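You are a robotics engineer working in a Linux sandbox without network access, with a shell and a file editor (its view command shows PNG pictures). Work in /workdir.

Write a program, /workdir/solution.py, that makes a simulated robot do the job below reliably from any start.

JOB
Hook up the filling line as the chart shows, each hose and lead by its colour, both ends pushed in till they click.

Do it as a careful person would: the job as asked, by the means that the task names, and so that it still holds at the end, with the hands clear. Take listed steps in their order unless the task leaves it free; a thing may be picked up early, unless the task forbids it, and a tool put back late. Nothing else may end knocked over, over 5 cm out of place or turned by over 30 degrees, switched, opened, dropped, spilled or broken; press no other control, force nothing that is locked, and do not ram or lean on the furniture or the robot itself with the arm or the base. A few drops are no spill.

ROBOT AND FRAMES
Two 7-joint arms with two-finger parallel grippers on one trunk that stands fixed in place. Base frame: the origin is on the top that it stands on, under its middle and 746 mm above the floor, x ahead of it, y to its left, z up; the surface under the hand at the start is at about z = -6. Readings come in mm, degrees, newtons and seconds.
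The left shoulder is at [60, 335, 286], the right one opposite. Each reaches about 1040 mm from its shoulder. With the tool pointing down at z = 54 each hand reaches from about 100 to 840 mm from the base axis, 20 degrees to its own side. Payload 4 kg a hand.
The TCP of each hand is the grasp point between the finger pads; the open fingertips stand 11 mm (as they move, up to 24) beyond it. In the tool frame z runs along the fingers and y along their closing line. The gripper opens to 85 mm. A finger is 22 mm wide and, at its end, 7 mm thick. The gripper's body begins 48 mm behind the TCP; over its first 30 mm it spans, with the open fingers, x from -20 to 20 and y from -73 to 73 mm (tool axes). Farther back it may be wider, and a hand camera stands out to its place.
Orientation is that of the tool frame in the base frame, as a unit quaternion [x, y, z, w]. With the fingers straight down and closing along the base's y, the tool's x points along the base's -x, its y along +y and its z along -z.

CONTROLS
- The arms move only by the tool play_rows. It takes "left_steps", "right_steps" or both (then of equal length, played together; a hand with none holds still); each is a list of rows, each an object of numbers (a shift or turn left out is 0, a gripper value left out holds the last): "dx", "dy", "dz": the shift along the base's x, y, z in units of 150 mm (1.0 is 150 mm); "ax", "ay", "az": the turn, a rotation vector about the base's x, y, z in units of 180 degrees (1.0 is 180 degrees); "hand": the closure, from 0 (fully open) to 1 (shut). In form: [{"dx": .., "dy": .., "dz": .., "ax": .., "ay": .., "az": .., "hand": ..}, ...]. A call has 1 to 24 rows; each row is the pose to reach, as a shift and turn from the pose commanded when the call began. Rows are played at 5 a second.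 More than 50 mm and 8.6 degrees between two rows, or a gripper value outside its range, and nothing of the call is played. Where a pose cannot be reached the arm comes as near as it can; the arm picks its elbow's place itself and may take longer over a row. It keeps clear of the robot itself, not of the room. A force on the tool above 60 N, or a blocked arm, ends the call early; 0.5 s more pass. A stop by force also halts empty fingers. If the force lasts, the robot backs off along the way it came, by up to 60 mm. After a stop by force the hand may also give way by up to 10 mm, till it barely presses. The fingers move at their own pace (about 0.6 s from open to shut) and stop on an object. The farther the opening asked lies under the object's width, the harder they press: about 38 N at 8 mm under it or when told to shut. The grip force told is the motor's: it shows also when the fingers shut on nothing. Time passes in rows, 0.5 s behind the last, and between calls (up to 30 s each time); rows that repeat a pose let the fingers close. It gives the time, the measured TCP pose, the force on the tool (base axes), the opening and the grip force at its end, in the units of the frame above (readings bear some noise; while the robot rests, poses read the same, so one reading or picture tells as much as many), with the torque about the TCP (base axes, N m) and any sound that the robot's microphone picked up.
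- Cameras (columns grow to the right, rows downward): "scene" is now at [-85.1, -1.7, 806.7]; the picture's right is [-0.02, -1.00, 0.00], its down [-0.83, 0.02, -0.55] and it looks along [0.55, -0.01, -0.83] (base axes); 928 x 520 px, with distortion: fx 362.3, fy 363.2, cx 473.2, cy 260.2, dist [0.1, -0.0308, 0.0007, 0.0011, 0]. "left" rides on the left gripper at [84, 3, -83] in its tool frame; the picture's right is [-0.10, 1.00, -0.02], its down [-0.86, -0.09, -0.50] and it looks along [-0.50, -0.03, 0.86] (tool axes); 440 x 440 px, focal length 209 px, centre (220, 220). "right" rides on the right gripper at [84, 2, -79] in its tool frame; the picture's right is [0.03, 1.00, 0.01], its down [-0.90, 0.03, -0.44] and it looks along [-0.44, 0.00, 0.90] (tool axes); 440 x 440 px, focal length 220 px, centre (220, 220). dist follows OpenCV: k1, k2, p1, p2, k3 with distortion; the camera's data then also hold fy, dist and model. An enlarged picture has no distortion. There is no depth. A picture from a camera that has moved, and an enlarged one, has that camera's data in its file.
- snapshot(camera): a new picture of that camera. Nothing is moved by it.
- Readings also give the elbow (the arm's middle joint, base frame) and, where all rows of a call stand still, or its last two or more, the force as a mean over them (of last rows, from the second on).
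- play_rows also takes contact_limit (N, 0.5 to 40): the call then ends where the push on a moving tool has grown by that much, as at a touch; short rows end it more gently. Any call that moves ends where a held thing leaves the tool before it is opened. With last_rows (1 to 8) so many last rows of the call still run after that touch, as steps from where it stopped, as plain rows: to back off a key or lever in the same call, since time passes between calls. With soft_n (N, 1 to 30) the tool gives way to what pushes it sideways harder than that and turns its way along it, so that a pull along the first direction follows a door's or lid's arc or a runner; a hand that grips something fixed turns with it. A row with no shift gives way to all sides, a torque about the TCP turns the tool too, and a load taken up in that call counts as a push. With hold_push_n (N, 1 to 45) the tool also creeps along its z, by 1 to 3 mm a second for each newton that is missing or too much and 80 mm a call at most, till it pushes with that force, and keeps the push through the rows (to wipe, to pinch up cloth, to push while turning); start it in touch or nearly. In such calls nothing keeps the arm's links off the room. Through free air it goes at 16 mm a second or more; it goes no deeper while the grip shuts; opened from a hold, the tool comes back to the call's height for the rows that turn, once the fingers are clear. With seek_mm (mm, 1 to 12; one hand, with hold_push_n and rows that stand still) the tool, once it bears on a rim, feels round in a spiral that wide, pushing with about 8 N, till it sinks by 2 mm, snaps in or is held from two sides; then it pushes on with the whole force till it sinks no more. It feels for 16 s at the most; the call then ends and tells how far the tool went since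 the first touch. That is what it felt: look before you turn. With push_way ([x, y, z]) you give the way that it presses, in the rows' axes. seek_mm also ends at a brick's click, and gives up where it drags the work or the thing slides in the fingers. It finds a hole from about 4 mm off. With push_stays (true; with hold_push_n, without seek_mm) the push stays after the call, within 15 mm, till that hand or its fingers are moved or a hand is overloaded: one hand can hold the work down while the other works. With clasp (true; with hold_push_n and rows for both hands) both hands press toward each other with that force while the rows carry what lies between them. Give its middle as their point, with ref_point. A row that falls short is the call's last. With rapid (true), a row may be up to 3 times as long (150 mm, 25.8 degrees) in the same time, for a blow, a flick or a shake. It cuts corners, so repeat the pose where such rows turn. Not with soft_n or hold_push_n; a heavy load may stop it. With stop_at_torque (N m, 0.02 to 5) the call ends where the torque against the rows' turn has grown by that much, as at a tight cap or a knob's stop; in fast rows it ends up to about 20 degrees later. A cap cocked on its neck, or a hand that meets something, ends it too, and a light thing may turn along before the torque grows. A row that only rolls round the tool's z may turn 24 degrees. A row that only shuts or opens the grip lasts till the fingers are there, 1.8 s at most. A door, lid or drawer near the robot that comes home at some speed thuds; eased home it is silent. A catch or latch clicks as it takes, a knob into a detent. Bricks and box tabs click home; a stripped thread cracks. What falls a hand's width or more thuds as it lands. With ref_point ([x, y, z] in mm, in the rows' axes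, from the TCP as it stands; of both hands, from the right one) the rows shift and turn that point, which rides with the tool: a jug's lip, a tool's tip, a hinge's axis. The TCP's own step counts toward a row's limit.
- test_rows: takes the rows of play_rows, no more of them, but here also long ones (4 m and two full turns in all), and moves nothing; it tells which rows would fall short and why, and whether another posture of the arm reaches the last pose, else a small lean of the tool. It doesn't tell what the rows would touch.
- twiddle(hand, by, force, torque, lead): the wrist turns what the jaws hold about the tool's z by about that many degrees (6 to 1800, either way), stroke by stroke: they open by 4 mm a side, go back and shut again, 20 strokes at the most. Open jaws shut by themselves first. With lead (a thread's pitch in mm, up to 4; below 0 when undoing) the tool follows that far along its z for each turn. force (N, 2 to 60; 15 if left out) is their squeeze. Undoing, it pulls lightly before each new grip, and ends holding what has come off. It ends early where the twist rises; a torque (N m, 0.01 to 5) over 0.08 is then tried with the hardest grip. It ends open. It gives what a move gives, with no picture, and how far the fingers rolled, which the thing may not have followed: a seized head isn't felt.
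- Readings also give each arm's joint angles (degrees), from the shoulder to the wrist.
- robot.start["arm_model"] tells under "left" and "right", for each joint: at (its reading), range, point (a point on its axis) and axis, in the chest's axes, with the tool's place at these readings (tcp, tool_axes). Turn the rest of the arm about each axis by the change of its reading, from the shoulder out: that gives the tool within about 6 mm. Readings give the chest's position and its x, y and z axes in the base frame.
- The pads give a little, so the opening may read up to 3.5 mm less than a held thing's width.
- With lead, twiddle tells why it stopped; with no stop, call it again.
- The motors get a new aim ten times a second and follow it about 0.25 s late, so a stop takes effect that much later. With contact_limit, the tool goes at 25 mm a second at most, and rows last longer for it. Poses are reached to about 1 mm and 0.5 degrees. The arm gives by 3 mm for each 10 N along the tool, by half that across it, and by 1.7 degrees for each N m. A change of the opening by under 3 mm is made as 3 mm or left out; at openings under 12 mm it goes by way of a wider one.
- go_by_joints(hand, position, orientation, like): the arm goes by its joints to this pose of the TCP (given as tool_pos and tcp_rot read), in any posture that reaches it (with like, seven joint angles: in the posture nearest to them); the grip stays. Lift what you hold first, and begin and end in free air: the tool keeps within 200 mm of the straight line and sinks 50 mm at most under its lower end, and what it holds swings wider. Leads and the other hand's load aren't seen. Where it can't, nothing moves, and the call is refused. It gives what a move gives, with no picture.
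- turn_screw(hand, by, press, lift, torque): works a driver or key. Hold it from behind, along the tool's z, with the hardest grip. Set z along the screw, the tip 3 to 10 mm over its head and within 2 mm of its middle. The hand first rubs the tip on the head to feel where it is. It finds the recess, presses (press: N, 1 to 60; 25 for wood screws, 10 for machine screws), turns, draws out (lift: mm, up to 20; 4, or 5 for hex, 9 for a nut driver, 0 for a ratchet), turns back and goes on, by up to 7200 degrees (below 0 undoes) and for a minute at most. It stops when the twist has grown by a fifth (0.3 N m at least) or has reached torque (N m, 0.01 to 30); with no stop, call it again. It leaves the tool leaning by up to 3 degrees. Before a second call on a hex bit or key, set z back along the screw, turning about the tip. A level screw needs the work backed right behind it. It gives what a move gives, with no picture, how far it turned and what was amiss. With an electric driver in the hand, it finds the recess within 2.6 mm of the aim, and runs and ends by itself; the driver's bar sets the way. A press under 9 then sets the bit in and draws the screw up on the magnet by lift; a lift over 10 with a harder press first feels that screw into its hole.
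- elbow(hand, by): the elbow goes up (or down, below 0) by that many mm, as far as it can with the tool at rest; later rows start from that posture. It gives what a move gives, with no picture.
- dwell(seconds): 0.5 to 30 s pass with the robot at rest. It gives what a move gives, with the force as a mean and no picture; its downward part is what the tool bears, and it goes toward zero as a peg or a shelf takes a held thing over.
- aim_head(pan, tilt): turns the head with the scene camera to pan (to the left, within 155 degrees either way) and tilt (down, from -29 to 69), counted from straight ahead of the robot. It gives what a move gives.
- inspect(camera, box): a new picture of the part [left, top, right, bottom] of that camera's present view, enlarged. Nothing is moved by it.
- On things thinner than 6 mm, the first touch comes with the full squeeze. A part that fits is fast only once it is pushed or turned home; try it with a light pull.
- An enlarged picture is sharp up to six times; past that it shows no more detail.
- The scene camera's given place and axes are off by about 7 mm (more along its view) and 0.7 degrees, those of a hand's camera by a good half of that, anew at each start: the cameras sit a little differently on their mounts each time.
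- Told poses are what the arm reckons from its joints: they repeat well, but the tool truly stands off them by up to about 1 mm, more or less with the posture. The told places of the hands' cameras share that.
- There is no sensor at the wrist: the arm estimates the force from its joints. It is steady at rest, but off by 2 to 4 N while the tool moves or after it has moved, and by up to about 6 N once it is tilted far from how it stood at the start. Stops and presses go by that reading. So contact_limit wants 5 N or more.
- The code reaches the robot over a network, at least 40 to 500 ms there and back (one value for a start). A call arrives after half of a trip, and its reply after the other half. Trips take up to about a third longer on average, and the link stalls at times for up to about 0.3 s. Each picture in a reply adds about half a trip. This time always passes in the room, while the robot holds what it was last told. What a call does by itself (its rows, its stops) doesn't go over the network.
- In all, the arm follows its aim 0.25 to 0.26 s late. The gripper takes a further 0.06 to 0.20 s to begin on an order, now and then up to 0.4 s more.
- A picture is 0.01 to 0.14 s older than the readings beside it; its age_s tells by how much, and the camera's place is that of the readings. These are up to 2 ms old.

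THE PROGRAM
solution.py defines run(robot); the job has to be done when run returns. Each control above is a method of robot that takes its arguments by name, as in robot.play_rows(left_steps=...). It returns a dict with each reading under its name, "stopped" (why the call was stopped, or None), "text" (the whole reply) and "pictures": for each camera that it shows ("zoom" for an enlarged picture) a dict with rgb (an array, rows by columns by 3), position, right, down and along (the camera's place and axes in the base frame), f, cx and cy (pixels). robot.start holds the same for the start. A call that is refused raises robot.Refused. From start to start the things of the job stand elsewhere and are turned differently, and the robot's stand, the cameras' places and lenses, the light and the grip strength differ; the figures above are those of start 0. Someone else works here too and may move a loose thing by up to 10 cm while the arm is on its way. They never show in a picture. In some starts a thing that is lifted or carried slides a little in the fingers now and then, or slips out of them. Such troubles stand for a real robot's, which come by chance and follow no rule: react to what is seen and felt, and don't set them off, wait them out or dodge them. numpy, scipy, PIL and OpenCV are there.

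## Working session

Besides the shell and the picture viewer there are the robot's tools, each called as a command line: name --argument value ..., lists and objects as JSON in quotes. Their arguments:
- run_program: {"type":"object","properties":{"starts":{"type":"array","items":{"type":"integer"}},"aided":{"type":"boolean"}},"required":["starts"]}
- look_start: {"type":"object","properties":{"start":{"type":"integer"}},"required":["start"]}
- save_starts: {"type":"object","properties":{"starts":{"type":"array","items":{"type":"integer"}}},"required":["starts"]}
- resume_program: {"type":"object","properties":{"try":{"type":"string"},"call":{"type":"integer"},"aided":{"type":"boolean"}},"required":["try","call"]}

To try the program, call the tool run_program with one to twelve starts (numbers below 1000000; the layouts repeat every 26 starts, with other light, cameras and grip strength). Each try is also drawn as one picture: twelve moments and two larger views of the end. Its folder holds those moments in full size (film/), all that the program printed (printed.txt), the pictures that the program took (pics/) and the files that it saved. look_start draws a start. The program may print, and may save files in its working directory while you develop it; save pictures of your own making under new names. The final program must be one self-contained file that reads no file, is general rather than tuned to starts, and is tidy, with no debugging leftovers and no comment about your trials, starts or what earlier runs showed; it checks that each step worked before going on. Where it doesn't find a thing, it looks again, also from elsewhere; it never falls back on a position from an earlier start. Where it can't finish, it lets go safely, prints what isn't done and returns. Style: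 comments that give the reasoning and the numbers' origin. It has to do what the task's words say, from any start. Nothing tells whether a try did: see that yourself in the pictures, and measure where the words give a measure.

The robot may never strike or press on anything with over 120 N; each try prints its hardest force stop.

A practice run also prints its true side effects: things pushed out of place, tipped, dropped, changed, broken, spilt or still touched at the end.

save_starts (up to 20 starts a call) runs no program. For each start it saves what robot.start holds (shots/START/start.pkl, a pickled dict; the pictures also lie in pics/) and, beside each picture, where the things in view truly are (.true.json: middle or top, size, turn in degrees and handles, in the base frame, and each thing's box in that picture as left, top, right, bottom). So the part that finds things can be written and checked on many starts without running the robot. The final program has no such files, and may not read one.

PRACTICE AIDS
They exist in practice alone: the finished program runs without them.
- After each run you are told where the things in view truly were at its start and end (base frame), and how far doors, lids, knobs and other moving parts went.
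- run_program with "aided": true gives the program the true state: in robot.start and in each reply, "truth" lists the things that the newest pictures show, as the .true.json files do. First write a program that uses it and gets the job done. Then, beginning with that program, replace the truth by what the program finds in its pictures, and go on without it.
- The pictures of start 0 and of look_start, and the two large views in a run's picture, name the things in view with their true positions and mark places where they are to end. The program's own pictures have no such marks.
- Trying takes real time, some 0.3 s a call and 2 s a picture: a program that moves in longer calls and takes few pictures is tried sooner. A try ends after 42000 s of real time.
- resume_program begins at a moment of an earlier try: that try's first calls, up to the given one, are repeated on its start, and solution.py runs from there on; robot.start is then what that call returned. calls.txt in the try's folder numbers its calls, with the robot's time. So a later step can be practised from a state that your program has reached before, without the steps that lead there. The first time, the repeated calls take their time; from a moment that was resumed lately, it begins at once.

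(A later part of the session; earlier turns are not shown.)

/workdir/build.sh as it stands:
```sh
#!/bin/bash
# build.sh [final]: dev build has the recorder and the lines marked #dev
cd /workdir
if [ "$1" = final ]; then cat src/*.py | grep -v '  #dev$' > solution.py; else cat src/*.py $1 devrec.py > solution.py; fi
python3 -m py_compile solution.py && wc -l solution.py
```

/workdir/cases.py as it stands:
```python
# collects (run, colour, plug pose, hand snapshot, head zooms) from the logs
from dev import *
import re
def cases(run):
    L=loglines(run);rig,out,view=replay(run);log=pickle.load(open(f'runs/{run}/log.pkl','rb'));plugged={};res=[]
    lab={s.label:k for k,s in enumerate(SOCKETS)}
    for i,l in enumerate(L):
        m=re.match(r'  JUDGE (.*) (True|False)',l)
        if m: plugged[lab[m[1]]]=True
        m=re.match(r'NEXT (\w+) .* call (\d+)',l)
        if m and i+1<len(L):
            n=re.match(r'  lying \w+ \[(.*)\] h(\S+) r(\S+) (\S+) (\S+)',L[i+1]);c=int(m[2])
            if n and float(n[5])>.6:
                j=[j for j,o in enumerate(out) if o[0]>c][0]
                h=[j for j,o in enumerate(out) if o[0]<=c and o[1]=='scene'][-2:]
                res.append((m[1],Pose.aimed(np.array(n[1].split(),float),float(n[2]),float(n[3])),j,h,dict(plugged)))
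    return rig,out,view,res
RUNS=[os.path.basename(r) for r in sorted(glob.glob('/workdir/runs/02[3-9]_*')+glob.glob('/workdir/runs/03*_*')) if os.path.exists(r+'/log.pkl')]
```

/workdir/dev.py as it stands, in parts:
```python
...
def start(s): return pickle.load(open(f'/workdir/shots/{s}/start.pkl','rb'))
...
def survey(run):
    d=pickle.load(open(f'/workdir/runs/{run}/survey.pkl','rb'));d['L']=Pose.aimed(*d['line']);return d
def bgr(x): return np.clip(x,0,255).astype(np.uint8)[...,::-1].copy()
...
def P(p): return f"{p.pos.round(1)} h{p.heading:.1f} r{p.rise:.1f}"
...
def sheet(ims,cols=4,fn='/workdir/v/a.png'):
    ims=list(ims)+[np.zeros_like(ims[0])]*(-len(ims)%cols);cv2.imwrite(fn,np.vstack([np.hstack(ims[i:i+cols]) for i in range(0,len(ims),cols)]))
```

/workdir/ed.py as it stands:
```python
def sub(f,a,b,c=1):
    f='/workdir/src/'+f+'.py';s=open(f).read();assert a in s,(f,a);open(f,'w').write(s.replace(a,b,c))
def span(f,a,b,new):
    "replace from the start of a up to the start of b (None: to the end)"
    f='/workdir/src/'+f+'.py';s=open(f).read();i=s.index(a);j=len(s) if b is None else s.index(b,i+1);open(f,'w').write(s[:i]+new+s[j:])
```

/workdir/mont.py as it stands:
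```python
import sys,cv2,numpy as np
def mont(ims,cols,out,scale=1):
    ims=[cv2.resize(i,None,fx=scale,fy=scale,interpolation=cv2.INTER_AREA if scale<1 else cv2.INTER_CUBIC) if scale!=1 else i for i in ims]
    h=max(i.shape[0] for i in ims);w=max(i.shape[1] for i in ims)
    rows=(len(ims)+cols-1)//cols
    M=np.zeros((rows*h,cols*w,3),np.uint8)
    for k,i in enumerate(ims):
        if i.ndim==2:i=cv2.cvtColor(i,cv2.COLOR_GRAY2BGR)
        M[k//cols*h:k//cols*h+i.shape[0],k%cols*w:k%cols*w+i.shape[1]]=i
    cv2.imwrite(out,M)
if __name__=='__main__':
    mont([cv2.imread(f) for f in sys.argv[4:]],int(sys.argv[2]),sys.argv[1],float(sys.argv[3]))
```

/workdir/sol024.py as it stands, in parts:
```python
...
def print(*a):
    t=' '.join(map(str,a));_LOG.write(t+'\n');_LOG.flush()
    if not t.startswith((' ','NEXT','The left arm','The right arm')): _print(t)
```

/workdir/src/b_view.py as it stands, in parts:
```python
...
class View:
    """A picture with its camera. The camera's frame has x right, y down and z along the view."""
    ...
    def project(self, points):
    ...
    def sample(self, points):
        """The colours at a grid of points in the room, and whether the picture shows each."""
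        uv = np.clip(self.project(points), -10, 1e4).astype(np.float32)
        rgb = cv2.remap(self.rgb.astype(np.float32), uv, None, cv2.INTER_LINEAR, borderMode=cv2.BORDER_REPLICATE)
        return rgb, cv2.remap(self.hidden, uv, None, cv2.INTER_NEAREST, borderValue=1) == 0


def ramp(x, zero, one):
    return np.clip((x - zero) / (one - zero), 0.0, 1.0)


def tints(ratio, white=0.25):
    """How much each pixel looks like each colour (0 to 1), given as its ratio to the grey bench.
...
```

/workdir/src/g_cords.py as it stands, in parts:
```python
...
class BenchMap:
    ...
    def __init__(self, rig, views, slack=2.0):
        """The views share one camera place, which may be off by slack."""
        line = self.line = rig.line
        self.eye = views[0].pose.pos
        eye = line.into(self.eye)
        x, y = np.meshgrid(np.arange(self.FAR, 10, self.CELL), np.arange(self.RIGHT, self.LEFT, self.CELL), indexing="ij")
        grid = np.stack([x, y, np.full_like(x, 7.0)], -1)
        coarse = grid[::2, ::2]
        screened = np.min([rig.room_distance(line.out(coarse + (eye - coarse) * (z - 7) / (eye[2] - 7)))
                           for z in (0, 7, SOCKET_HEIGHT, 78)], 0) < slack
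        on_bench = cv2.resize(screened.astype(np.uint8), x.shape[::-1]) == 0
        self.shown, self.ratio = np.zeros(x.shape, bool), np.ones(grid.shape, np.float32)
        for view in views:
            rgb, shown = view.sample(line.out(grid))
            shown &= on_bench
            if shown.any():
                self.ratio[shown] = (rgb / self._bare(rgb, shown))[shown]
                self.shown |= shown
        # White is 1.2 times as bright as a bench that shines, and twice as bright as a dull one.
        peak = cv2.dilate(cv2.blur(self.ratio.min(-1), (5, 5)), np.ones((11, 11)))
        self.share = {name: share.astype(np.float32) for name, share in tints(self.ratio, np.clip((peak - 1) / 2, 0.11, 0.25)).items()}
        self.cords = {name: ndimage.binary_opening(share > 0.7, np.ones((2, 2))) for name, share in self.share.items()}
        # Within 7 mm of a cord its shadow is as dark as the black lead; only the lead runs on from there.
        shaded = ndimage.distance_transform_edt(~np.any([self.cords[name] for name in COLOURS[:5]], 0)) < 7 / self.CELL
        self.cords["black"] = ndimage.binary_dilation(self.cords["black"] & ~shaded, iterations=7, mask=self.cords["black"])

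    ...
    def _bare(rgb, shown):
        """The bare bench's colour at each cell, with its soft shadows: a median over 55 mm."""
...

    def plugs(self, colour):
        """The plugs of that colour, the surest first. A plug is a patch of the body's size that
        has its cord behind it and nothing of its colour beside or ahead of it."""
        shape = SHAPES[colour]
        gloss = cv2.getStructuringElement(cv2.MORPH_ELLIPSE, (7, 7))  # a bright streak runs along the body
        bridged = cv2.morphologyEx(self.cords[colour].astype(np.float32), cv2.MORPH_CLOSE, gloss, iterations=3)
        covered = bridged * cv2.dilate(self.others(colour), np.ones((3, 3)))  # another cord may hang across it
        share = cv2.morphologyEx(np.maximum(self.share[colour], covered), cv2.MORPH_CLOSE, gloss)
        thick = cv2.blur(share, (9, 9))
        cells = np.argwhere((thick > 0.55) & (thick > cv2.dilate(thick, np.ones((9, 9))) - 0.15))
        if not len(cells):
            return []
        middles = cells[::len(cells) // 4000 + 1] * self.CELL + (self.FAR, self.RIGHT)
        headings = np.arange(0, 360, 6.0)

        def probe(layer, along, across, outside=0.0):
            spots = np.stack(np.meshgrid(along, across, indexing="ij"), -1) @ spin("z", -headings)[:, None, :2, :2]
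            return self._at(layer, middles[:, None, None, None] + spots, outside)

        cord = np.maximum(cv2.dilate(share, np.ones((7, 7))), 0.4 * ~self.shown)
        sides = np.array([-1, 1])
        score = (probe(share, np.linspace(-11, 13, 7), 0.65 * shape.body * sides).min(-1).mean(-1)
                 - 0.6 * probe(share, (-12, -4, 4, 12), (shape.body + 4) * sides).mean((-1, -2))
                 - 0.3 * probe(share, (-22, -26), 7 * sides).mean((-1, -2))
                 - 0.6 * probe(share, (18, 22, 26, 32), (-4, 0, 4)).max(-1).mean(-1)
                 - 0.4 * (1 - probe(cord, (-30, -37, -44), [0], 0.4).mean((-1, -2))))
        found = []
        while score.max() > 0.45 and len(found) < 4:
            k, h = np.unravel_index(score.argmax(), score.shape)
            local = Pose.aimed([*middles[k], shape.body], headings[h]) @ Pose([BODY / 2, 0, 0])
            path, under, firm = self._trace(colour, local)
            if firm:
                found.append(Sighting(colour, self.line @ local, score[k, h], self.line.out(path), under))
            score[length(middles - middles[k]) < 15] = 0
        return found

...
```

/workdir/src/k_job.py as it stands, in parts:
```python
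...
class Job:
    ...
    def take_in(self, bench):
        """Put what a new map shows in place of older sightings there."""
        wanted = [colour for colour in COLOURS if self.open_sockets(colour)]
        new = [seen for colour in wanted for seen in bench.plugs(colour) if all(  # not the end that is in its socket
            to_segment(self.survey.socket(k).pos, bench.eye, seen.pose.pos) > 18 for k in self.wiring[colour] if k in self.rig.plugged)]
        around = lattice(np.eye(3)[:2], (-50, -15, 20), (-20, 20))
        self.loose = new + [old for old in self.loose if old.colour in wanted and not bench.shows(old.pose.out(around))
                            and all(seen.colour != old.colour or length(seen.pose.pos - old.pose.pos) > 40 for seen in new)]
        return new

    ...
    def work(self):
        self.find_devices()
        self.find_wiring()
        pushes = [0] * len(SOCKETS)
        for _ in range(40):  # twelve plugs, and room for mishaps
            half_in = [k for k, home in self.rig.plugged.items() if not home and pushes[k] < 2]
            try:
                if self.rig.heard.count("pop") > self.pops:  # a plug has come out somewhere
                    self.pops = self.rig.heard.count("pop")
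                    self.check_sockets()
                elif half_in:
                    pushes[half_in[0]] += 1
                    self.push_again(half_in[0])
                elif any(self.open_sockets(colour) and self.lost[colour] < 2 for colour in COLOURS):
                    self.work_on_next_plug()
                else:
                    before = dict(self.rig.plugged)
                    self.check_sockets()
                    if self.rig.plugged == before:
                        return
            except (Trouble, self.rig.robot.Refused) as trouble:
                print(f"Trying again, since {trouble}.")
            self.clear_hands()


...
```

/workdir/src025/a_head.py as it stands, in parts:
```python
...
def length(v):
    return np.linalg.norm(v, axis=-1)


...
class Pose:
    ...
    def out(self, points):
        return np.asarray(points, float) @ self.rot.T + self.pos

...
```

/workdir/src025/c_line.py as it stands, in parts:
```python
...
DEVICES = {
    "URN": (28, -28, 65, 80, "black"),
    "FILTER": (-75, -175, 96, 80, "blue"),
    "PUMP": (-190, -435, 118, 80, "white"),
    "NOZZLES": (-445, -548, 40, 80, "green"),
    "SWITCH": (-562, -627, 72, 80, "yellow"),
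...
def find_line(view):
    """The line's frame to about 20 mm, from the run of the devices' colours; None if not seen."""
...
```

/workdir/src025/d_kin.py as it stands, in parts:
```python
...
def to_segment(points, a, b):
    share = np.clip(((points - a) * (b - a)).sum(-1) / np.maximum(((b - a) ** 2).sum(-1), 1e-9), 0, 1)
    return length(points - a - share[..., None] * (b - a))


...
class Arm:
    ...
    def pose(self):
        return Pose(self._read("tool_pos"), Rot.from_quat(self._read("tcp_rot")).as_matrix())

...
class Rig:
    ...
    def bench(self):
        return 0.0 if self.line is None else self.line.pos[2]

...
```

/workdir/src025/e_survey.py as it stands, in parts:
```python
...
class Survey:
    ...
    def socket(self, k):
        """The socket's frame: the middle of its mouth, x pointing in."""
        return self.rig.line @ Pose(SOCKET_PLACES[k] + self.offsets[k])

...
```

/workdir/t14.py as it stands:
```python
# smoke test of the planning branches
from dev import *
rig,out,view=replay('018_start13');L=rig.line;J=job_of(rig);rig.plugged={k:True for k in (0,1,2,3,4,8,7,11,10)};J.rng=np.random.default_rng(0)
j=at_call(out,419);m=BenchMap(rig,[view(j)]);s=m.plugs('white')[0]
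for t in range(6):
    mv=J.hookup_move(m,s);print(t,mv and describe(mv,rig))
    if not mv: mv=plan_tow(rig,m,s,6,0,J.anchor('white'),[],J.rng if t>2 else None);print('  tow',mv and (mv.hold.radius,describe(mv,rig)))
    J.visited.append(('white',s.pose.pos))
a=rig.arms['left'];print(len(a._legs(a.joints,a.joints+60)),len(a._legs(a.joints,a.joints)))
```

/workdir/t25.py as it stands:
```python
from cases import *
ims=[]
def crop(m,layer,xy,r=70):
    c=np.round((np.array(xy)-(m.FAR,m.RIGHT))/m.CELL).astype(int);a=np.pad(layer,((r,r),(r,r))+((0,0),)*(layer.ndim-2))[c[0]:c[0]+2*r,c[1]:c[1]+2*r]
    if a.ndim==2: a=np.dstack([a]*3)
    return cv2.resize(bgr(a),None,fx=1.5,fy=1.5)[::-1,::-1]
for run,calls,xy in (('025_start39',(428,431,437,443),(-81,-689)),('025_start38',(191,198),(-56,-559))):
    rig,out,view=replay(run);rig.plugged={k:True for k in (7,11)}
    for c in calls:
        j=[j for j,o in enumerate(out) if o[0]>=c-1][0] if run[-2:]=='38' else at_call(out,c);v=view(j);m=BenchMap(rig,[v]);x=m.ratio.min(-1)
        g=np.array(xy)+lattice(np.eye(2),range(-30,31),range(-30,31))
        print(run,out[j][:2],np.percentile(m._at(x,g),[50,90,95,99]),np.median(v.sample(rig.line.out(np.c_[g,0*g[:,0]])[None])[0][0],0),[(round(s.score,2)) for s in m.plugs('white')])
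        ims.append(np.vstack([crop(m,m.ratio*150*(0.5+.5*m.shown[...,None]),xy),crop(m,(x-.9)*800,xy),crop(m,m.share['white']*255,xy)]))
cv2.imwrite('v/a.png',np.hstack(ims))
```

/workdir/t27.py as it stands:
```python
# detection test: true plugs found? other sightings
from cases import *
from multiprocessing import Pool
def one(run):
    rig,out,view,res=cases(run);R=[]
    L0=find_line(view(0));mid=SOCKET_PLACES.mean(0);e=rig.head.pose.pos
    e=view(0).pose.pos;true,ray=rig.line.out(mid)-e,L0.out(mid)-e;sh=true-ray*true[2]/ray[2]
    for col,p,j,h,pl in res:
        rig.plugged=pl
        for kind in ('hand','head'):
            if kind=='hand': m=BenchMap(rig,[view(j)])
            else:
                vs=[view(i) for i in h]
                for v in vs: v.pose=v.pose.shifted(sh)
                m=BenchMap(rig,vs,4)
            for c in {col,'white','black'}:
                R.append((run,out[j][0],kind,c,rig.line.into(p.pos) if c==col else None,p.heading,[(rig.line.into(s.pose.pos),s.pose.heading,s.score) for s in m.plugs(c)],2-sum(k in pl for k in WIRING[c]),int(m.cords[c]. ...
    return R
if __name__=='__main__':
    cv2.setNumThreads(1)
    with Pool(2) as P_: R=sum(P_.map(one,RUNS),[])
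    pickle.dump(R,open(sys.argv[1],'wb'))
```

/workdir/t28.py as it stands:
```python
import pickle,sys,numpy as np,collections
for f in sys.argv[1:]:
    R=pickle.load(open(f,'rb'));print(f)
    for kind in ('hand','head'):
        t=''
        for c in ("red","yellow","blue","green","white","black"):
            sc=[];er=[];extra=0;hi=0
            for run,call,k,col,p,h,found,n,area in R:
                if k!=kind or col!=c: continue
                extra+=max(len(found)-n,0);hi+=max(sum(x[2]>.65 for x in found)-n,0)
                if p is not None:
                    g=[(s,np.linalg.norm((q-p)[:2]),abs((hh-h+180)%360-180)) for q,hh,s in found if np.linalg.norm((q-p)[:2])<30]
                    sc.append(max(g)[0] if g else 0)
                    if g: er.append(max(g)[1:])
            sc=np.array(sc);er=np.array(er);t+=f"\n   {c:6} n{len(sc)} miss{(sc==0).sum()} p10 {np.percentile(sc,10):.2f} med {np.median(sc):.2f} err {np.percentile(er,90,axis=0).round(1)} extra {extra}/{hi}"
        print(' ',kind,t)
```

View /workdir/v/a.png

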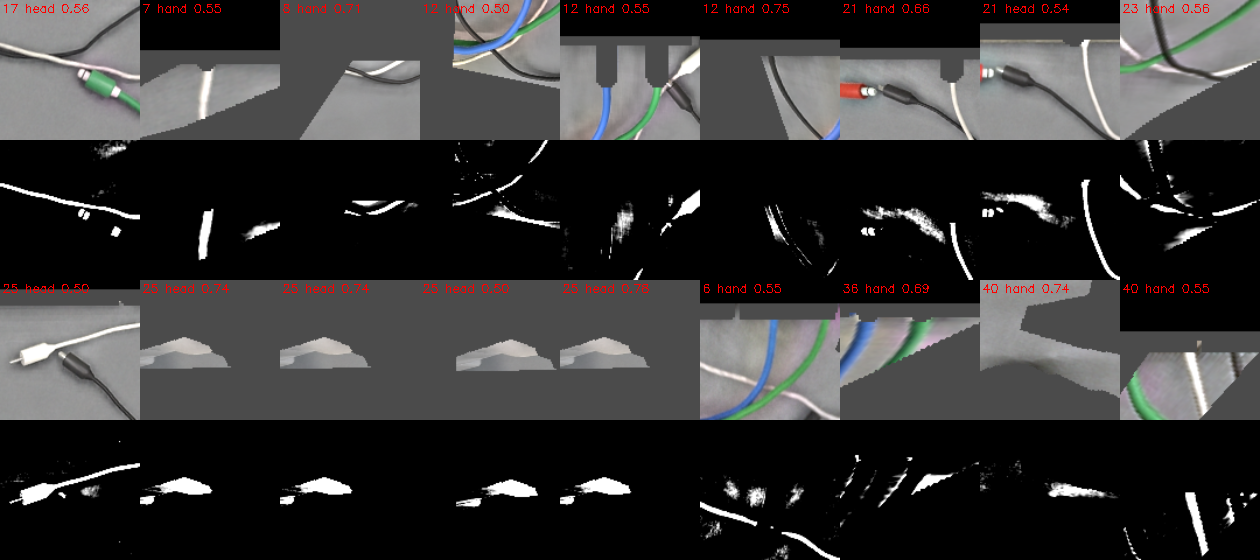

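```bash
cd /workdir && python3 - <<'E'
from ed import *
span('g_cords','        self.shown, self.ratio = np.zeros','        self.cords = {','''        self.shown, self.ratio, shine = np.zeros(x.shape, bool), np.ones(grid.shape, np.float32), np.zeros(x.shape)
        for view in views:
            rgb, shown = view.sample(line.out(grid))
            shown &= on_bench
            if shown.any():
                bare = self._bare(rgb, shown)[shown]
                self.ratio[shown], shine[shown] = rgb[shown] / bare, ramp(bare.mean(-1), 135, 185)
                self.shown |= shown
        # White is up to twice as bright as a dull bench, but only 1.2 times as bright as one that shines.
        self.share = {name: share.astype(np.float32) for name, share in tints(self.ratio, 0.25 - 0.14 * shine).items()}
''')
sub('g_cords','''    def plugs(self, colour):
        """The plugs of that colour, the surest first. A plug is a patch of the body's size that
        has its cord behind it and nothing of its colour beside or ahead of it."""''','''    def plugs(self, colour, least=0.45):
        """The plugs of that colour down to the least score, the surest (1) first. A plug is a patch
        of the body's size that has its cord behind it and nothing of its colour beside or ahead of it."""''')
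sub('g_cords','(thick > 0.55)','(thick > least + 0.1)')
sub('g_cords','score.max() > 0.45','score.max() > least')
sub('g_cords','0.65 * shape.body * sides','(0.62 * shape.cord + 0.38 * shape.body) * sides')
span('k_job','        new = [seen for colour in wanted','        around = ','''        # Once a search has failed, fainter sightings count too. The end that is in its socket doesn't.
        new = [seen for colour in wanted for seen in bench.plugs(colour, 0.25 if self.lost[colour] else 0.45) if all(
            to_segment(self.survey.socket(k).pos, bench.eye, seen.pose.pos) > 18 for k in self.wiring[colour] if k in self.rig.plugged)]
''')
sub('k_job','self.lost[colour] < 2','self.lost[colour] < 3')
sub('k_job','range(40):  # twelve','range(60):  # twelve')
E
rm v/a.png; python3 t25.py;  OMP_NUM_THREADS=1 OPENBLAS_NUM_THREADS=1 python3 t27.py det1.pkl; python3 t28.py det1.pkl
cat > t30.py <<'E'
from dev import *
for s in range(1014,1034):
    v=View(start(s)['pictures']['scene']);a=find_line(v);b=find_line(View(start(s%26)['pictures']['scene']))
    print(s,s%26,np.median(v.rgb[250:450,300:600].reshape(-1,3),0),a and (round(length(a.pos-b.pos)),round(a.heading-b.heading,1)),end=' | ')
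E
python3 t30.py
```

```text
025_start39 (428, 'scene') [1.   1.04 1.18 1.24] [201.82 205.57 201.16] [np.float64(0.92)]
025_start39 (431, 'right') [1.   1.04 1.18 1.22] [186.22 181.06 168.22] [np.float64(0.68)]
025_start39 (437, 'right') [1.   1.03 1.16 1.23] [209.02 202.76 188.64] [np.float64(0.77)]
025_start39 (443, 'right') [1.   1.04 1.18 1.23] [194.77 188.89 175.34] [np.float64(0.72)]
025_start38 (191, 'right') [1.01 1.04 1.19 1.46] [162.01 161.88 139.02] [np.float64(0.86)]
025_start38 (198, 'right') [1.01 1.05 1.22 1.48] [145.44 145.3  124.56] [np.float64(0.51)]
det1.pkl
  hand 
   red    n68 miss0 p10 1.00 med 1.00 err [6.6 3.5] extra 3/0
   yellow n55 miss0 p10 0.99 med 1.00 err [6.7 3.5] extra 0/0
   blue   n58 miss0 p10 1.00 med 1.00 err [5.8 3. ] extra 3/0
   green  n53 miss0 p10 1.00 med 1.00 err [4.9 3.4] extra 0/0
   white  n66 miss0 p10 0.93 med 1.00 err [6.7 5.8] extra 6/2
   black  n59 miss0 p10 0.94 med 1.00 err [3.8 5.9] extra 2/0
  head 
   red    n68 miss0 p10 0.85 med 1.00 err [17.3  5.3] extra 4/0
   yellow n55 miss0 p10 0.95 med 1.00 err [15.4  3.8] extra 5/0
   blue   n58 miss0 p10 1.00 med 1.00 err [13.7  3.6] extra 1/0
   green  n53 miss1 p10 1.00 med 1.00 err [12.1  4.2] extra 0/0
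   white  n66 miss0 p10 0.85 med 0.97 err [12.6  7. ] extra 21/6
   black  n59 miss4 p10 0.74 med 0.95 err [12.2  6.4] extra 59/1
1014 0 [129. 139. 126.] (11, -1.1) | 1015 1 [117. 117. 108.] (6, 0.2) | 1016 2 [111. 116. 119.] (1, 0.5) | 1017 3 [161. 166. 158.] (40, 0.6) | 1018 4 [136. 133. 128.] (14, -0.8) | 1019 5 [115. 111.  95.] (14, 0.5) | 1020 6 [128. 121. 122.] (27, 0.9) | 1021 7 [127. 129. 121.] (21, -0.7) | 1022 8 [199. 189. 168.] (8, 0.4) | 1023 9 [128. 122. 112.] (25, 0.7) | 1024 10 [83. 85. 81.] (14, 0.6) | 1025 11 [167. 148. 148.] (19, 0.4) | 1026 12 [114. 111. 121.] (36, 9.9) | 1027 13 [131. 140. 140.] (12, 0.5) | 1028 14 [103.  91.  73.] (39, 3.3) | 1029 15 [138. 148. 151.] (19, -0.1) | 1030 16 [98. 98. 95.] (12, 0.8) | 1031 17 [125. 143. 126.] (20, -0.5) | 1032 18 [112. 119. 131.] (19, -0.4) | 1033 19 [110. 114. 104.] (19, 0.4) | 
```

```bash
cd /workdir && python3 - <<'E'
from ed import *
sub('g_cords','(0.62 * shape.cord + 0.38 * shape.body) * sides','flanks * sides')
sub('g_cords','''        sides = np.array([-1, 1])
''','''        sides = np.array([-1, 1])
        flanks = (0.55 if colour == "white" else 0.65) * shape.body  # in shade, white is as grey as the bench
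''')
E
rm -f v/a.png; cat > t30.py <<'E'
from dev import *
ims=[]
for s in (1026,12,1028,1017):
    v=View(start(s)['pictures']['scene']);a=find_line(v);print(s,P(a),[t['middle'] for t in json.load(open(f'shots/{s}/pics/000_scene.true.json'))[:3]] if 0 else '')
    im=bgr(v.rgb)
    for l,r,d,h,c in DEVICES.values():
        cv2.polylines(im,[v.project(a.out([(0,l,0),(0,r,0),(0,r,h),(d,r,h),(d,l,h),(0,l,h)])).round().astype(np.int32)],True,(255,0,255),1)
    c=v.project(a.out([0,-330,50])).astype(int);im=np.pad(im,((200,200),(200,200),(0,0)))[c[1]+40:c[1]+360,c[0]:c[0]+400];ims.append(cv2.resize(im,None,fx=1.5,fy=1.5))
sheet(ims,2)
E
python3 t30.py
```

```text
1026 [492.  101.1   0. ] h8.6 r0.0 
12 [483.8 135.8   0. ] h-1.3 r0.0 
1028 [ 829.3 -115.4    0. ] h-86.5 r0.0 
1017 [464.7 147.6   0. ] h7.0 r0.0 
```

View /workdir/v/a.png

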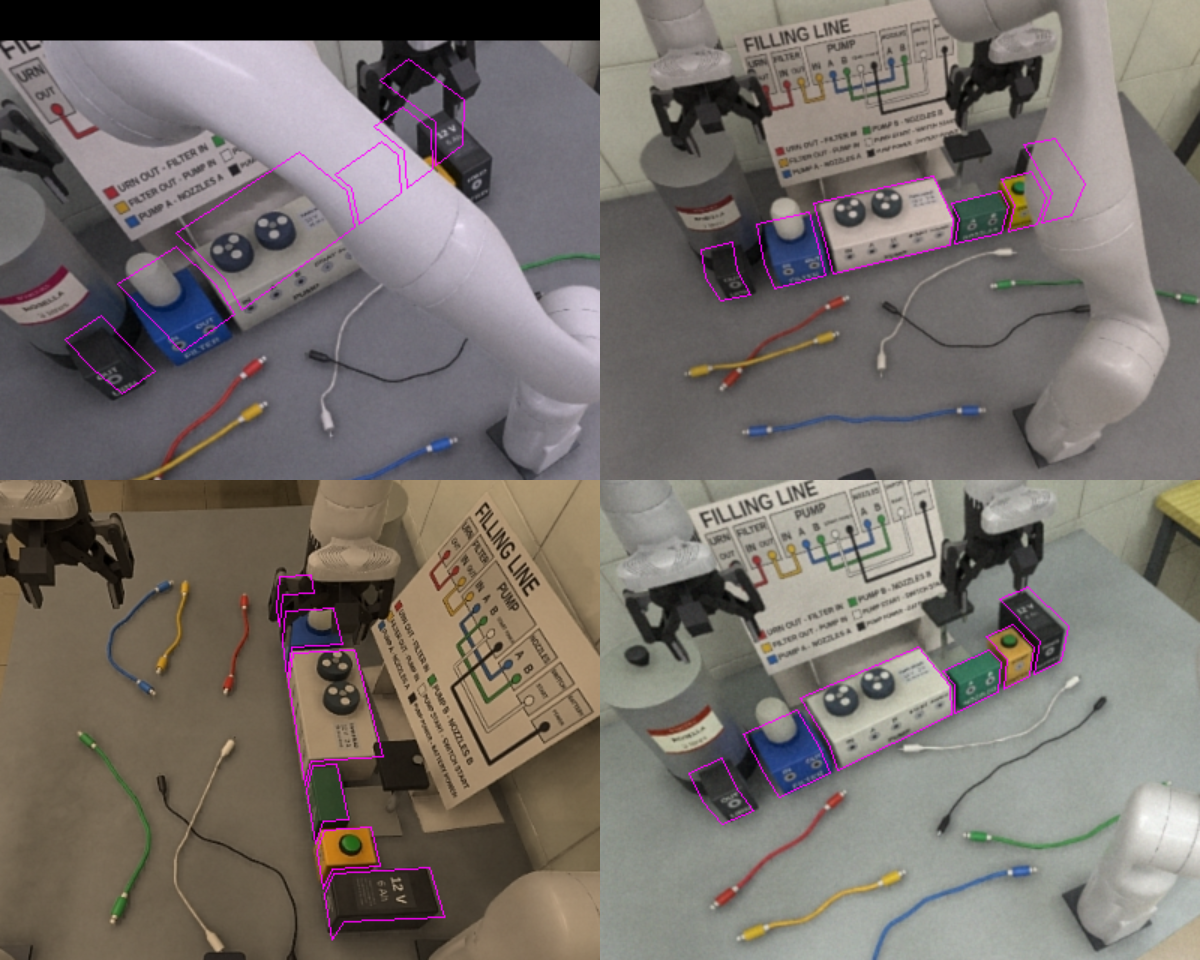

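```bash
cd /workdir && ./build.sh && timeout 500 python3 t14.py 2>&1 | tail -2 && cp solution.py sol026.py && rm -rf src026 && cp -r src src026
```

```text
1927 solution.py
5 at [-131. -303.    7.] h90 lean 10 roll 0 endroll 0 open 20 slide 14 cost 5.3 to [-120. -360.]
11 1
```

run_program --starts '[39,1017,1018,1022,1024,1025,1026,1027,1028,1030]'

```text
start 39: the program ran to its end; ended at 1295 s after 721 calls; force stops 0; side effects: none; picture: runs/027_start39/film.png
truly, at the start (base frame, mm): red hose middle [423.0, 78.0, -5.0]; red coupler middle [447.0, 195.0, -1.0], turned -6.0 degrees; red coupler middle [390.0, -38.0, -1.0], turned -18.0 degrees; yellow hose middle [396.0, 198.0, -5.0]; yellow coupler middle [448.0, 301.0, -1.0], turned 153.0 degrees; yellow coupler middle [345.0, 95.0, -1.0], turned -25.0 degrees; blue hose middle [180.0, 107.0, -5.0]; blue coupler middle [202.0, 281.0, -1.0], turned -21.0 degrees; blue coupler middle [237.0, -53.0, -1.0], turned -145.0 degrees; green hose middle [154.0, -352.0, -5.0]; green coupler middle [194.0, -176.0, -1.0], turned -2.0 degrees; white lead middle [372.0, -339.0, -6.0]; white plug middle [364.0, -148.0, -2.0], turned -175.0 degrees; white plug middle [404.0, -522.0, -3.0], turned 27.0 degrees; black lead middle [337.0, -401.0, -4.0]; black plug middle [398.0, -205.0, -2.0], turned -20.0 degrees
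truly, at the end (base frame, mm): red hose middle [426.0, 120.0, 31.0]; red coupler middle [491.0, 174.0, 37.0], turned 88.0 degrees; red coupler middle [489.0, 73.0, 37.0], turned 81.0 degrees; yellow hose middle [422.0, -3.0, 32.0]; yellow coupler middle [487.0, 24.0, 37.0], turned 85.0 degrees; yellow coupler middle [485.0, -46.0, 36.0], turned -98.0 degrees; blue hose middle [398.0, -201.0, 23.0]; blue coupler middle [484.0, -92.0, 37.0], turned -101.0 degrees; blue coupler middle [478.0, -301.0, 36.0], turned -100.0 degrees; green hose middle [400.0, -230.0, 23.0]; green coupler middle [482.0, -137.0, 37.0], turned 175.0 degrees; green coupler middle [476.0, -346.0, 37.0], turned 88.0 degrees; white lead middle [395.0, -302.0, 17.0]; white plug middle [481.0, -186.0, 36.0], turned -90.0 degrees; white plug middle [475.0, -416.0, 37.0], turned 87.0 degrees; black lead middle [381.0, -343.0, 6.0]
Trying again, since a finger came down on something beside the black cord.
Trying again, since a finger came down on something beside the black cord.
Trying again, since a finger came down on something beside the black cord.
Trying again, since a finger came down on something beside the black cord.
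Trying again, since a finger came down on something beside the black cord.
Trying again, since a finger came down on something beside the black cord.
Trying again, since a finger came down on something beside the black cord.
Trying again, since a finger came down on something beside the black cord.
Trying again, since a finger came down on something beside the black cord.
Trying again, since the black plug is not where it was seen.
Trying again, since a black plug is not to be found.
Trying again, since the black plug is not where it was seen.
Trying again, since the black plug is not where it was seen.
Trying again, since a black plug is not to be found.
Trying again, since a black plug is not to be found.
Not done: PUMP POWER.

start 1017: the program ran to its end; ended at 737 s after 504 calls; force stops 0; side effects: none; picture: runs/027_start1017/film.png
truly, at the start (base frame, mm): red hose middle [393.0, 102.0, -2.0]; red coupler middle [345.0, 212.0, 2.0], turned 21.0 degrees; red coupler middle [444.0, -6.0, 2.0], turned 24.0 degrees; yellow hose middle [263.0, 70.0, -2.0]; yellow coupler middle [268.0, 184.0, 2.0], turned -3.0 degrees; yellow coupler middle [260.0, -43.0, 2.0], turned -177.0 degrees; blue hose middle [180.0, -69.0, -2.0]; blue coupler middle [92.0, 73.0, 2.0], turned -130.0 degrees; blue coupler middle [178.0, -242.0, 2.0], turned -19.0 degrees; green hose middle [205.0, -365.0, -2.0]; green coupler middle [268.0, -203.0, 2.0], turned -32.0 degrees; white lead middle [456.0, -356.0, -4.0]; white plug middle [493.0, -170.0, 0.0], turned 157.0 degrees; white plug middle [503.0, -537.0, 0.0], turned 17.0 degrees; black lead middle [381.0, -353.0, -4.0]; black plug middle [313.0, -160.0, 1.0], turned -139.0 degrees
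truly, at the end (base frame, mm): red hose middle [418.0, 82.0, 35.0]; red coupler middle [474.0, 147.0, 40.0], turned -85.0 degrees; red coupler middle [486.0, 48.0, 39.0], turned 97.0 degrees; yellow hose middle [432.0, -34.0, 34.0]; yellow coupler middle [492.0, -1.0, 39.0], turned -83.0 degrees; yellow coupler middle [500.0, -71.0, 39.0], turned -85.0 degrees; blue hose middle [437.0, -235.0, 30.0]; blue coupler middle [505.0, -116.0, 39.0], turned 96.0 degrees; blue coupler middle [530.0, -324.0, 39.0], turned 97.0 degrees; green hose middle [442.0, -269.0, 27.0]; green coupler middle [511.0, -160.0, 39.0], turned -78.0 degrees; green coupler middle [535.0, -369.0, 39.0], turned 98.0 degrees; white lead middle [446.0, -341.0, 18.0]; white plug middle [517.0, -210.0, 39.0], turned -83.0 degrees; white plug middle [543.0, -438.0, 39.0], turned 98.0 degrees; black lead middle [448.0, -390.0, 19.0]
All twelve ends are home as the chart shows.

start 1018: the program ran to its end; ended at 817 s after 517 calls; force stops 0; side effects: none; picture: runs/027_start1018/film.png
truly, at the start (base frame, mm): red hose middle [728.0, 4.0, -4.0]; red coupler middle [828.0, 69.0, 0.0], turned 123.0 degrees; red coupler middle [632.0, -65.0, 0.0], turned -60.0 degrees; yellow hose middle [822.0, 94.0, -4.0]; yellow coupler middle [937.0, 101.0, 0.0], turned -90.0 degrees; yellow coupler middle [709.0, 74.0, 0.0], turned -71.0 degrees; blue hose middle [755.0, 238.0, -4.0]; blue coupler middle [924.0, 233.0, 0.0], turned -114.0 degrees; blue coupler middle [633.0, 137.0, 0.0], turned 156.0 degrees; green hose middle [170.0, -18.0, -4.0]; green coupler middle [339.0, 40.0, 0.0], turned 102.0 degrees; green coupler middle [6.0, -91.0, 0.0], turned 114.0 degrees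; white lead middle [363.0, -25.0, -6.0]; white plug middle [555.0, -24.0, -2.0], turned -97.0 degrees; white plug middle [194.0, -99.0, -2.0], turned 133.0 degrees; black lead middle [278.0, 114.0, -6.0]
truly, at the end (base frame, mm): red hose middle [767.0, -12.0, 34.0]; red coupler middle [829.0, -69.0, 38.0], turned 7.0 degrees; red coupler middle [730.0, -80.0, 38.0], turned 6.0 degrees; yellow hose middle [639.0, -25.0, 35.0]; yellow coupler middle [680.0, -85.0, 38.0], turned 6.0 degrees; yellow coupler middle [610.0, -93.0, 37.0], turned 6.0 degrees; blue hose middle [447.0, -28.0, 29.0]; blue coupler middle [566.0, -98.0, 38.0], turned -179.0 degrees; blue coupler middle [357.0, -120.0, 37.0], turned -176.0 degrees; green hose middle [414.0, -32.0, 23.0]; green coupler middle [521.0, -102.0, 37.0], turned -170.0 degrees; green coupler middle [312.0, -125.0, 37.0], turned -175.0 degrees; white lead middle [342.0, -36.0, 16.0]; white plug middle [471.0, -109.0, 37.0], turned -173.0 degrees; white plug middle [243.0, -133.0, 37.0], turned -176.0 degrees; black lead middle [293.0, -36.0, 21.0]
Trying again, since the fingers did not get beside the red plug.
All twelve ends are home as the chart shows.

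start 1022: the program ran to its end; ended at 760 s after 486 calls; force stops 0; side effects: none; picture: runs/027_start1022/film.png
truly, at the start (base frame, mm): red hose middle [425.0, 248.0, -2.0]; red coupler middle [412.0, 365.0, 2.0], turned 10.0 degrees; red coupler middle [415.0, 128.0, 2.0], turned -11.0 degrees; yellow hose middle [272.0, 182.0, -1.0]; yellow coupler middle [327.0, 282.0, 2.0], turned 149.0 degrees; yellow coupler middle [237.0, 72.0, 2.0], turned -15.0 degrees; blue hose middle [206.0, -22.0, -2.0]; blue coupler middle [197.0, 154.0, 2.0], turned -171.0 degrees; blue coupler middle [167.0, -197.0, 2.0], turned -23.0 degrees; green hose middle [247.0, -344.0, -2.0]; green coupler middle [300.0, -175.0, 2.0], turned -26.0 degrees; green coupler middle [227.0, -522.0, 2.0], turned 178.0 degrees; white lead middle [448.0, -195.0, -3.0]; white plug middle [422.0, -8.0, 0.0], turned 18.0 degrees; white plug middle [411.0, -385.0, 0.0], turned 167.0 degrees; black lead middle [364.0, -363.0, -3.0]
truly, at the end (base frame, mm): red hose middle [406.0, 155.0, 35.0]; red coupler middle [463.0, 219.0, 40.0], turned -85.0 degrees; red coupler middle [475.0, 119.0, 40.0], turned 68.0 degrees; yellow hose middle [420.0, 34.0, 34.0]; yellow coupler middle [480.0, 70.0, 40.0], turned -98.0 degrees; yellow coupler middle [489.0, 0.0, 39.0], turned 167.0 degrees; blue hose middle [425.0, -164.0, 30.0]; blue coupler middle [494.0, -45.0, 40.0], turned 94.0 degrees; blue coupler middle [518.0, -253.0, 39.0], turned 101.0 degrees; green hose middle [430.0, -198.0, 26.0]; green coupler middle [499.0, -90.0, 39.0], turned -61.0 degrees; green coupler middle [524.0, -298.0, 39.0], turned 98.0 degrees; white lead middle [433.0, -266.0, 18.0];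 white plug middle [505.0, -139.0, 39.0], turned -81.0 degrees; white plug middle [533.0, -367.0, 39.0], turned -84.0 degrees; black lead middle [435.0, -323.0, 19.0]
All twelve ends are home as the chart shows.

start 1024: the program ran to its end; ended at 934 s after 579 calls; force stops 0; side effects: none; picture: runs/027_start1024/film.png
truly, at the start (base frame, mm): red hose middle [864.0, -134.0, 0.0]; red coupler middle [979.0, -159.0, 3.0], turned 83.0 degrees; red coupler middle [753.0, -87.0, 3.0], turned -119.0 degrees; yellow hose middle [673.0, 127.0, 0.0]; yellow coupler middle [788.0, 125.0, 3.0], turned 90.0 degrees; yellow coupler middle [558.0, 131.0, 3.0], turned -92.0 degrees; blue hose middle [840.0, 61.0, -1.0]; blue coupler middle [983.0, -41.0, 3.0], turned -139.0 degrees; blue coupler middle [671.0, 91.0, 3.0], turned 96.0 degrees; green hose middle [293.0, 78.0, -1.0]; green coupler middle [460.0, 72.0, 3.0], turned 111.0 degrees; green coupler middle [178.0, 189.0, 3.0], turned -156.0 degrees; white lead middle [483.0, -63.0, -2.0]; white plug middle [659.0, -100.0, 2.0], turned -134.0 degrees; white plug middle [315.0, -141.0, 2.0], turned 127.0 degrees; black lead middle [361.0, -57.0, -2.0]
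truly, at the end (base frame, mm): red hose middle [806.0, -117.0, 34.0]; red coupler middle [861.0, -182.0, 41.0], turned 5.0 degrees; red coupler middle [762.0, -180.0, 41.0], turned 178.0 degrees; yellow hose middle [684.0, -114.0, 36.0]; yellow coupler middle [712.0, -179.0, 41.0], turned -2.0 degrees; yellow coupler middle [642.0, -177.0, 41.0], turned -1.0 degrees; blue hose middle [488.0, -91.0, 32.0]; blue coupler middle [597.0, -176.0, 41.0], turned 172.0 degrees; blue coupler middle [387.0, -172.0, 41.0], turned 175.0 degrees; green hose middle [454.0, -92.0, 28.0]; green coupler middle [552.0, -175.0, 41.0], turned -3.0 degrees; green coupler middle [342.0, -171.0, 41.0], turned 1.0 degrees; white lead middle [383.0, -86.0, 20.0]; white plug middle [502.0, -175.0, 41.0], turned 179.0 degrees; white plug middle [272.0, -170.0, 41.0], turned 177.0 degrees; black lead middle [334.0, -81.0, 19.0]
Trying again, since the red plug is not where it was seen.
All twelve ends are home as the chart shows.

start 1025: the program ran to its end; ended at 1050 s after 532 calls; force stops 0; side effects: none; picture: runs/027_start1025/film.png
truly, at the start (base frame, mm): red hose middle [392.0, 27.0, -3.0]; red coupler middle [356.0, 140.0, -1.0], turned 2.0 degrees; red coupler middle [414.0, -91.0, -2.0], turned -173.0 degrees; yellow hose middle [386.0, 83.0, -5.0]; yellow coupler middle [311.0, 169.0, -2.0], turned -133.0 degrees; yellow coupler middle [438.0, -17.0, -2.0], turned 20.0 degrees; blue hose middle [199.0, 3.0, -5.0]; blue coupler middle [192.0, 176.0, -2.0], turned -165.0 degrees; blue coupler middle [139.0, -163.0, -2.0], turned -34.0 degrees; green hose middle [297.0, -471.0, -5.0]; green coupler middle [239.0, -300.0, -2.0], turned 22.0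 degrees; green coupler middle [338.0, -645.0, -2.0], turned -170.0 degrees; white lead middle [467.0, -487.0, -7.0]; white plug middle [388.0, -318.0, -3.0], turned -136.0 degrees; white plug middle [435.0, -663.0, -3.0], turned -50.0 degrees; black lead middle [364.0, -340.0, -7.0]
truly, at the end (base frame, mm): red hose middle [412.0, 50.0, 32.0]; red coupler middle [476.0, 107.0, 36.0], turned -90.0 degrees; red coupler middle [477.0, 7.0, 36.0], turned -91.0 degrees; yellow hose middle [413.0, -72.0, 31.0]; yellow coupler middle [477.0, -43.0, 36.0], turned -89.0 degrees; yellow coupler middle [478.0, -113.0, 36.0], turned -108.0 degrees; blue hose middle [397.0, -269.0, 27.0]; blue coupler middle [478.0, -158.0, 36.0], turned 90.0 degrees; blue coupler middle [479.0, -368.0, 36.0], turned 91.0 degrees; green hose middle [397.0, -304.0, 23.0]; green coupler middle [478.0, -203.0, 36.0], turned -88.0 degrees; green coupler middle [480.0, -413.0, 36.0], turned -93.0 degrees; white lead middle [395.0, -377.0, 13.0]; white plug middle [480.0, -253.0, 36.0], turned -89.0 degrees; white plug middle [480.0, -483.0, 36.0], turned 93.0 degrees; black lead middle [392.0, -424.0, 13.0]
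All twelve ends are home as the chart shows.

start 1026: the program ran to its end; ended at 793 s after 516 calls; force stops 0; side effects: none; picture: runs/027_start1026/film.png
truly, at the start (base frame, mm): red hose middle [382.0, 65.0, -2.0]; red coupler middle [322.0, 167.0, 1.0], turned -149.0 degrees; red coupler middle [418.0, -49.0, 1.0], turned 11.0 degrees; yellow hose middle [347.0, 104.0, 2.0]; yellow coupler middle [356.0, 218.0, 1.0], turned 178.0 degrees; yellow coupler middle [351.0, -11.0, 1.0], turned 1.0 degrees; blue hose middle [178.0, -39.0, -3.0]; blue coupler middle [215.0, 138.0, 1.0], turned -1.0 degrees; blue coupler middle [136.0, -214.0, 1.0], turned 145.0 degrees; green hose middle [303.0, -540.0, -3.0]; green coupler middle [357.0, -369.0, 1.0], turned 172.0 degrees; green coupler middle [215.0, -695.0, 1.0], turned -32.0 degrees; white lead middle [391.0, -229.0, -4.0]; white plug middle [268.0, -93.0, 0.0], turned -107.0 degrees; white plug middle [429.0, -409.0, 0.0], turned -16.0 degrees; black lead middle [276.0, -298.0, -4.0]
truly, at the end (base frame, mm): red hose middle [415.0, 69.0, 35.0]; red coupler middle [480.0, 124.0, 39.0], turned 73.0 degrees; red coupler middle [478.0, 24.0, 40.0], turned -73.0 degrees; yellow hose middle [413.0, -56.0, 36.0]; yellow coupler middle [478.0, -26.0, 39.0], turned 89.0 degrees; yellow coupler middle [477.0, -96.0, 39.0], turned 89.0 degrees; blue hose middle [392.0, -250.0, 28.0]; blue coupler middle [476.0, -141.0, 39.0], turned 90.0 degrees; blue coupler middle [473.0, -351.0, 39.0], turned 90.0 degrees; green hose middle [394.0, -284.0, 22.0]; green coupler middle [475.0, -186.0, 39.0], turned 71.0 degrees; green coupler middle [472.0, -396.0, 39.0], turned -93.0 degrees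; white lead middle [388.0, -345.0, 20.0]; white plug middle [475.0, -236.0, 39.0], turned 153.0 degrees; white plug middle [470.0, -466.0, 39.0], turned 91.0 degrees; black lead middle [382.0, -397.0, 20.0]
All twelve ends are home as the chart shows.

start 1027: the program ran to its end; ended at 795 s after 506 calls; force stops 0; side effects: none; picture: runs/027_start1027/film.png
truly, at the start (base frame, mm): red hose middle [423.0, 78.0, -5.0]; red coupler middle [447.0, 195.0, -1.0], turned -6.0 degrees; red coupler middle [390.0, -38.0, -1.0], turned -18.0 degrees; yellow hose middle [396.0, 198.0, -5.0]; yellow coupler middle [448.0, 301.0, -1.0], turned 153.0 degrees; yellow coupler middle [345.0, 95.0, -1.0], turned -25.0 degrees; blue hose middle [180.0, 107.0, -5.0]; blue coupler middle [202.0, 281.0, -1.0], turned -21.0 degrees; blue coupler middle [237.0, -53.0, -1.0], turned -145.0 degrees; green hose middle [154.0, -352.0, -5.0]; green coupler middle [194.0, -176.0, -1.0], turned -2.0 degrees; white lead middle [372.0, -339.0, -6.0]; white plug middle [364.0, -148.0, -2.0], turned -175.0 degrees; white plug middle [404.0, -522.0, -3.0], turned 27.0 degrees; black lead middle [337.0, -401.0, -4.0]; black plug middle [398.0, -205.0, -2.0], turned -20.0 degrees
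truly, at the end (base frame, mm): red hose middle [426.0, 120.0, 32.0]; red coupler middle [491.0, 174.0, 37.0], turned 91.0 degrees; red coupler middle [489.0, 73.0, 37.0], turned 78.0 degrees; yellow hose middle [422.0, -4.0, 33.0]; yellow coupler middle [487.0, 24.0, 37.0], turned 109.0 degrees; yellow coupler middle [485.0, -47.0, 37.0], turned -38.0 degrees; blue hose middle [401.0, -199.0, 18.0]; blue coupler middle [484.0, -92.0, 36.0], turned 86.0 degrees; blue coupler middle [478.0, -301.0, 36.0], turned 90.0 degrees; green hose middle [399.0, -234.0, 21.0]; green coupler middle [483.0, -137.0, 36.0], turned -72.0 degrees; green coupler middle [476.0, -346.0, 36.0], turned 89.0 degrees; white lead middle [395.0, -312.0, 20.0]; white plug middle [482.0, -186.0, 37.0], turned -92.0 degrees; white plug middle [475.0, -416.0, 37.0], turned 86.0 degrees; black lead middle [391.0, -350.0, 13.0]
All twelve ends are home as the chart shows.

start 1028: the program ran to its end; ended at 820 s after 548 calls; force stops 0; side effects: none; picture: runs/027_start1028/film.png
truly, at the start (base frame, mm): red hose middle [730.0, -39.0, -4.0]; red coupler middle [849.0, -51.0, -1.0], turned 88.0 degrees; red coupler middle [613.0, -13.0, -1.0], turned -106.0 degrees; yellow hose middle [777.0, 93.0, -4.0]; yellow coupler middle [891.0, 80.0, -1.0], turned -92.0 degrees; yellow coupler middle [667.0, 122.0, -1.0], turned 74.0 degrees; blue hose middle [751.0, 201.0, -5.0]; blue coupler middle [899.0, 127.0, -1.0], turned -142.0 degrees; blue coupler middle [606.0, 148.0, -1.0], turned 137.0 degrees; green hose middle [332.0, 161.0, -5.0]; green coupler middle [482.0, 249.0, -1.0], turned 136.0 degrees; green coupler middle [165.0, 161.0, -1.0], turned -109.0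 degrees; white lead middle [284.0, 47.0, -5.0]; white plug middle [466.0, -12.0, -2.0], turned -120.0 degrees; white plug middle [109.0, 11.0, -2.0], turned 127.0 degrees; black lead middle [242.0, -23.0, -6.0]
truly, at the end (base frame, mm): red hose middle [763.0, -47.0, 33.0]; red coupler middle [821.0, -108.0, 37.0], turned 5.0 degrees; red coupler middle [722.0, -113.0, 38.0], turned -99.0 degrees; yellow hose middle [641.0, -53.0, 32.0]; yellow coupler middle [672.0, -116.0, 37.0], turned -175.0 degrees; yellow coupler middle [601.0, -118.0, 37.0], turned 146.0 degrees; blue hose middle [442.0, -44.0, 28.0]; blue coupler middle [557.0, -121.0, 37.0], turned -179.0 degrees; blue coupler middle [347.0, -132.0, 37.0], turned -179.0 degrees; green hose middle [408.0, -47.0, 24.0]; green coupler middle [512.0, -123.0, 37.0], turned 1.0 degrees; green coupler middle [302.0, -134.0, 37.0], turned 7.0 degrees; white lead middle [337.0, -47.0, 15.0]; white plug middle [462.0, -127.0, 37.0], turned -177.0 degrees; white plug middle [232.0, -138.0, 37.0], turned -178.0 degrees; black lead middle [281.0, -45.0, 15.0]
Trying again, since the yellow plug is not where it was seen.
Trying again, since the yellow plug is not where it was seen.
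All twelve ends are home as the chart shows.

start 1030: the program ran to its end; ended at 874 s after 511 calls; force stops 0; side effects: none; picture: runs/027_start1030/film.png
truly, at the start (base frame, mm): red hose middle [450.0, 179.0, 4.0]; red coupler middle [452.0, 299.0, 7.0], turned 180.0 degrees; red coupler middle [458.0, 60.0, 7.0], turned 3.0 degrees; yellow hose middle [431.0, 274.0, 4.0]; yellow coupler middle [484.0, 375.0, 6.0], turned 152.0 degrees; yellow coupler middle [383.0, 170.0, 7.0], turned -31.0 degrees; blue hose middle [248.0, 189.0, 3.0]; blue coupler middle [214.0, 365.0, 7.0], turned 15.0 degrees; blue coupler middle [260.0, 9.0, 7.0], turned -1.0 degrees; green hose middle [191.0, -229.0, 3.0]; green coupler middle [132.0, -61.0, 7.0], turned -149.0 degrees; green coupler middle [198.0, -405.0, 7.0], turned -6.0 degrees; white lead middle [427.0, -296.0, 2.0]; white plug middle [387.0, -130.0, 5.0], turned 42.0 degrees; white plug middle [374.0, -473.0, 6.0], turned -179.0 degrees; black lead middle [307.0, -274.0, 2.0]
truly, at the end (base frame, mm): red hose middle [417.0, 173.0, 40.0]; red coupler middle [483.0, 225.0, 44.0], turned 86.0 degrees; red coupler middle [478.0, 125.0, 45.0], turned 87.0 degrees; yellow hose middle [410.0, 51.0, 39.0]; yellow coupler middle [475.0, 75.0, 44.0], turned -91.0 degrees; yellow coupler middle [472.0, 5.0, 44.0], turned -98.0 degrees; blue hose middle [382.0, -146.0, 31.0]; blue coupler middle [469.0, -40.0, 44.0], turned -87.0 degrees; blue coupler middle [459.0, -250.0, 44.0], turned 103.0 degrees; green hose middle [380.0, -181.0, 35.0]; green coupler middle [467.0, -85.0, 44.0], turned 86.0 degrees; green coupler middle [457.0, -295.0, 45.0], turned 84.0 degrees; white lead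 middle [372.0, -245.0, 23.0]; white plug middle [464.0, -135.0, 44.0], turned -92.0 degrees; white plug middle [454.0, -365.0, 44.0], turned -95.0 degrees; black lead middle [368.0, -298.0, 23.0]
All twelve ends are home as the chart shows.
```

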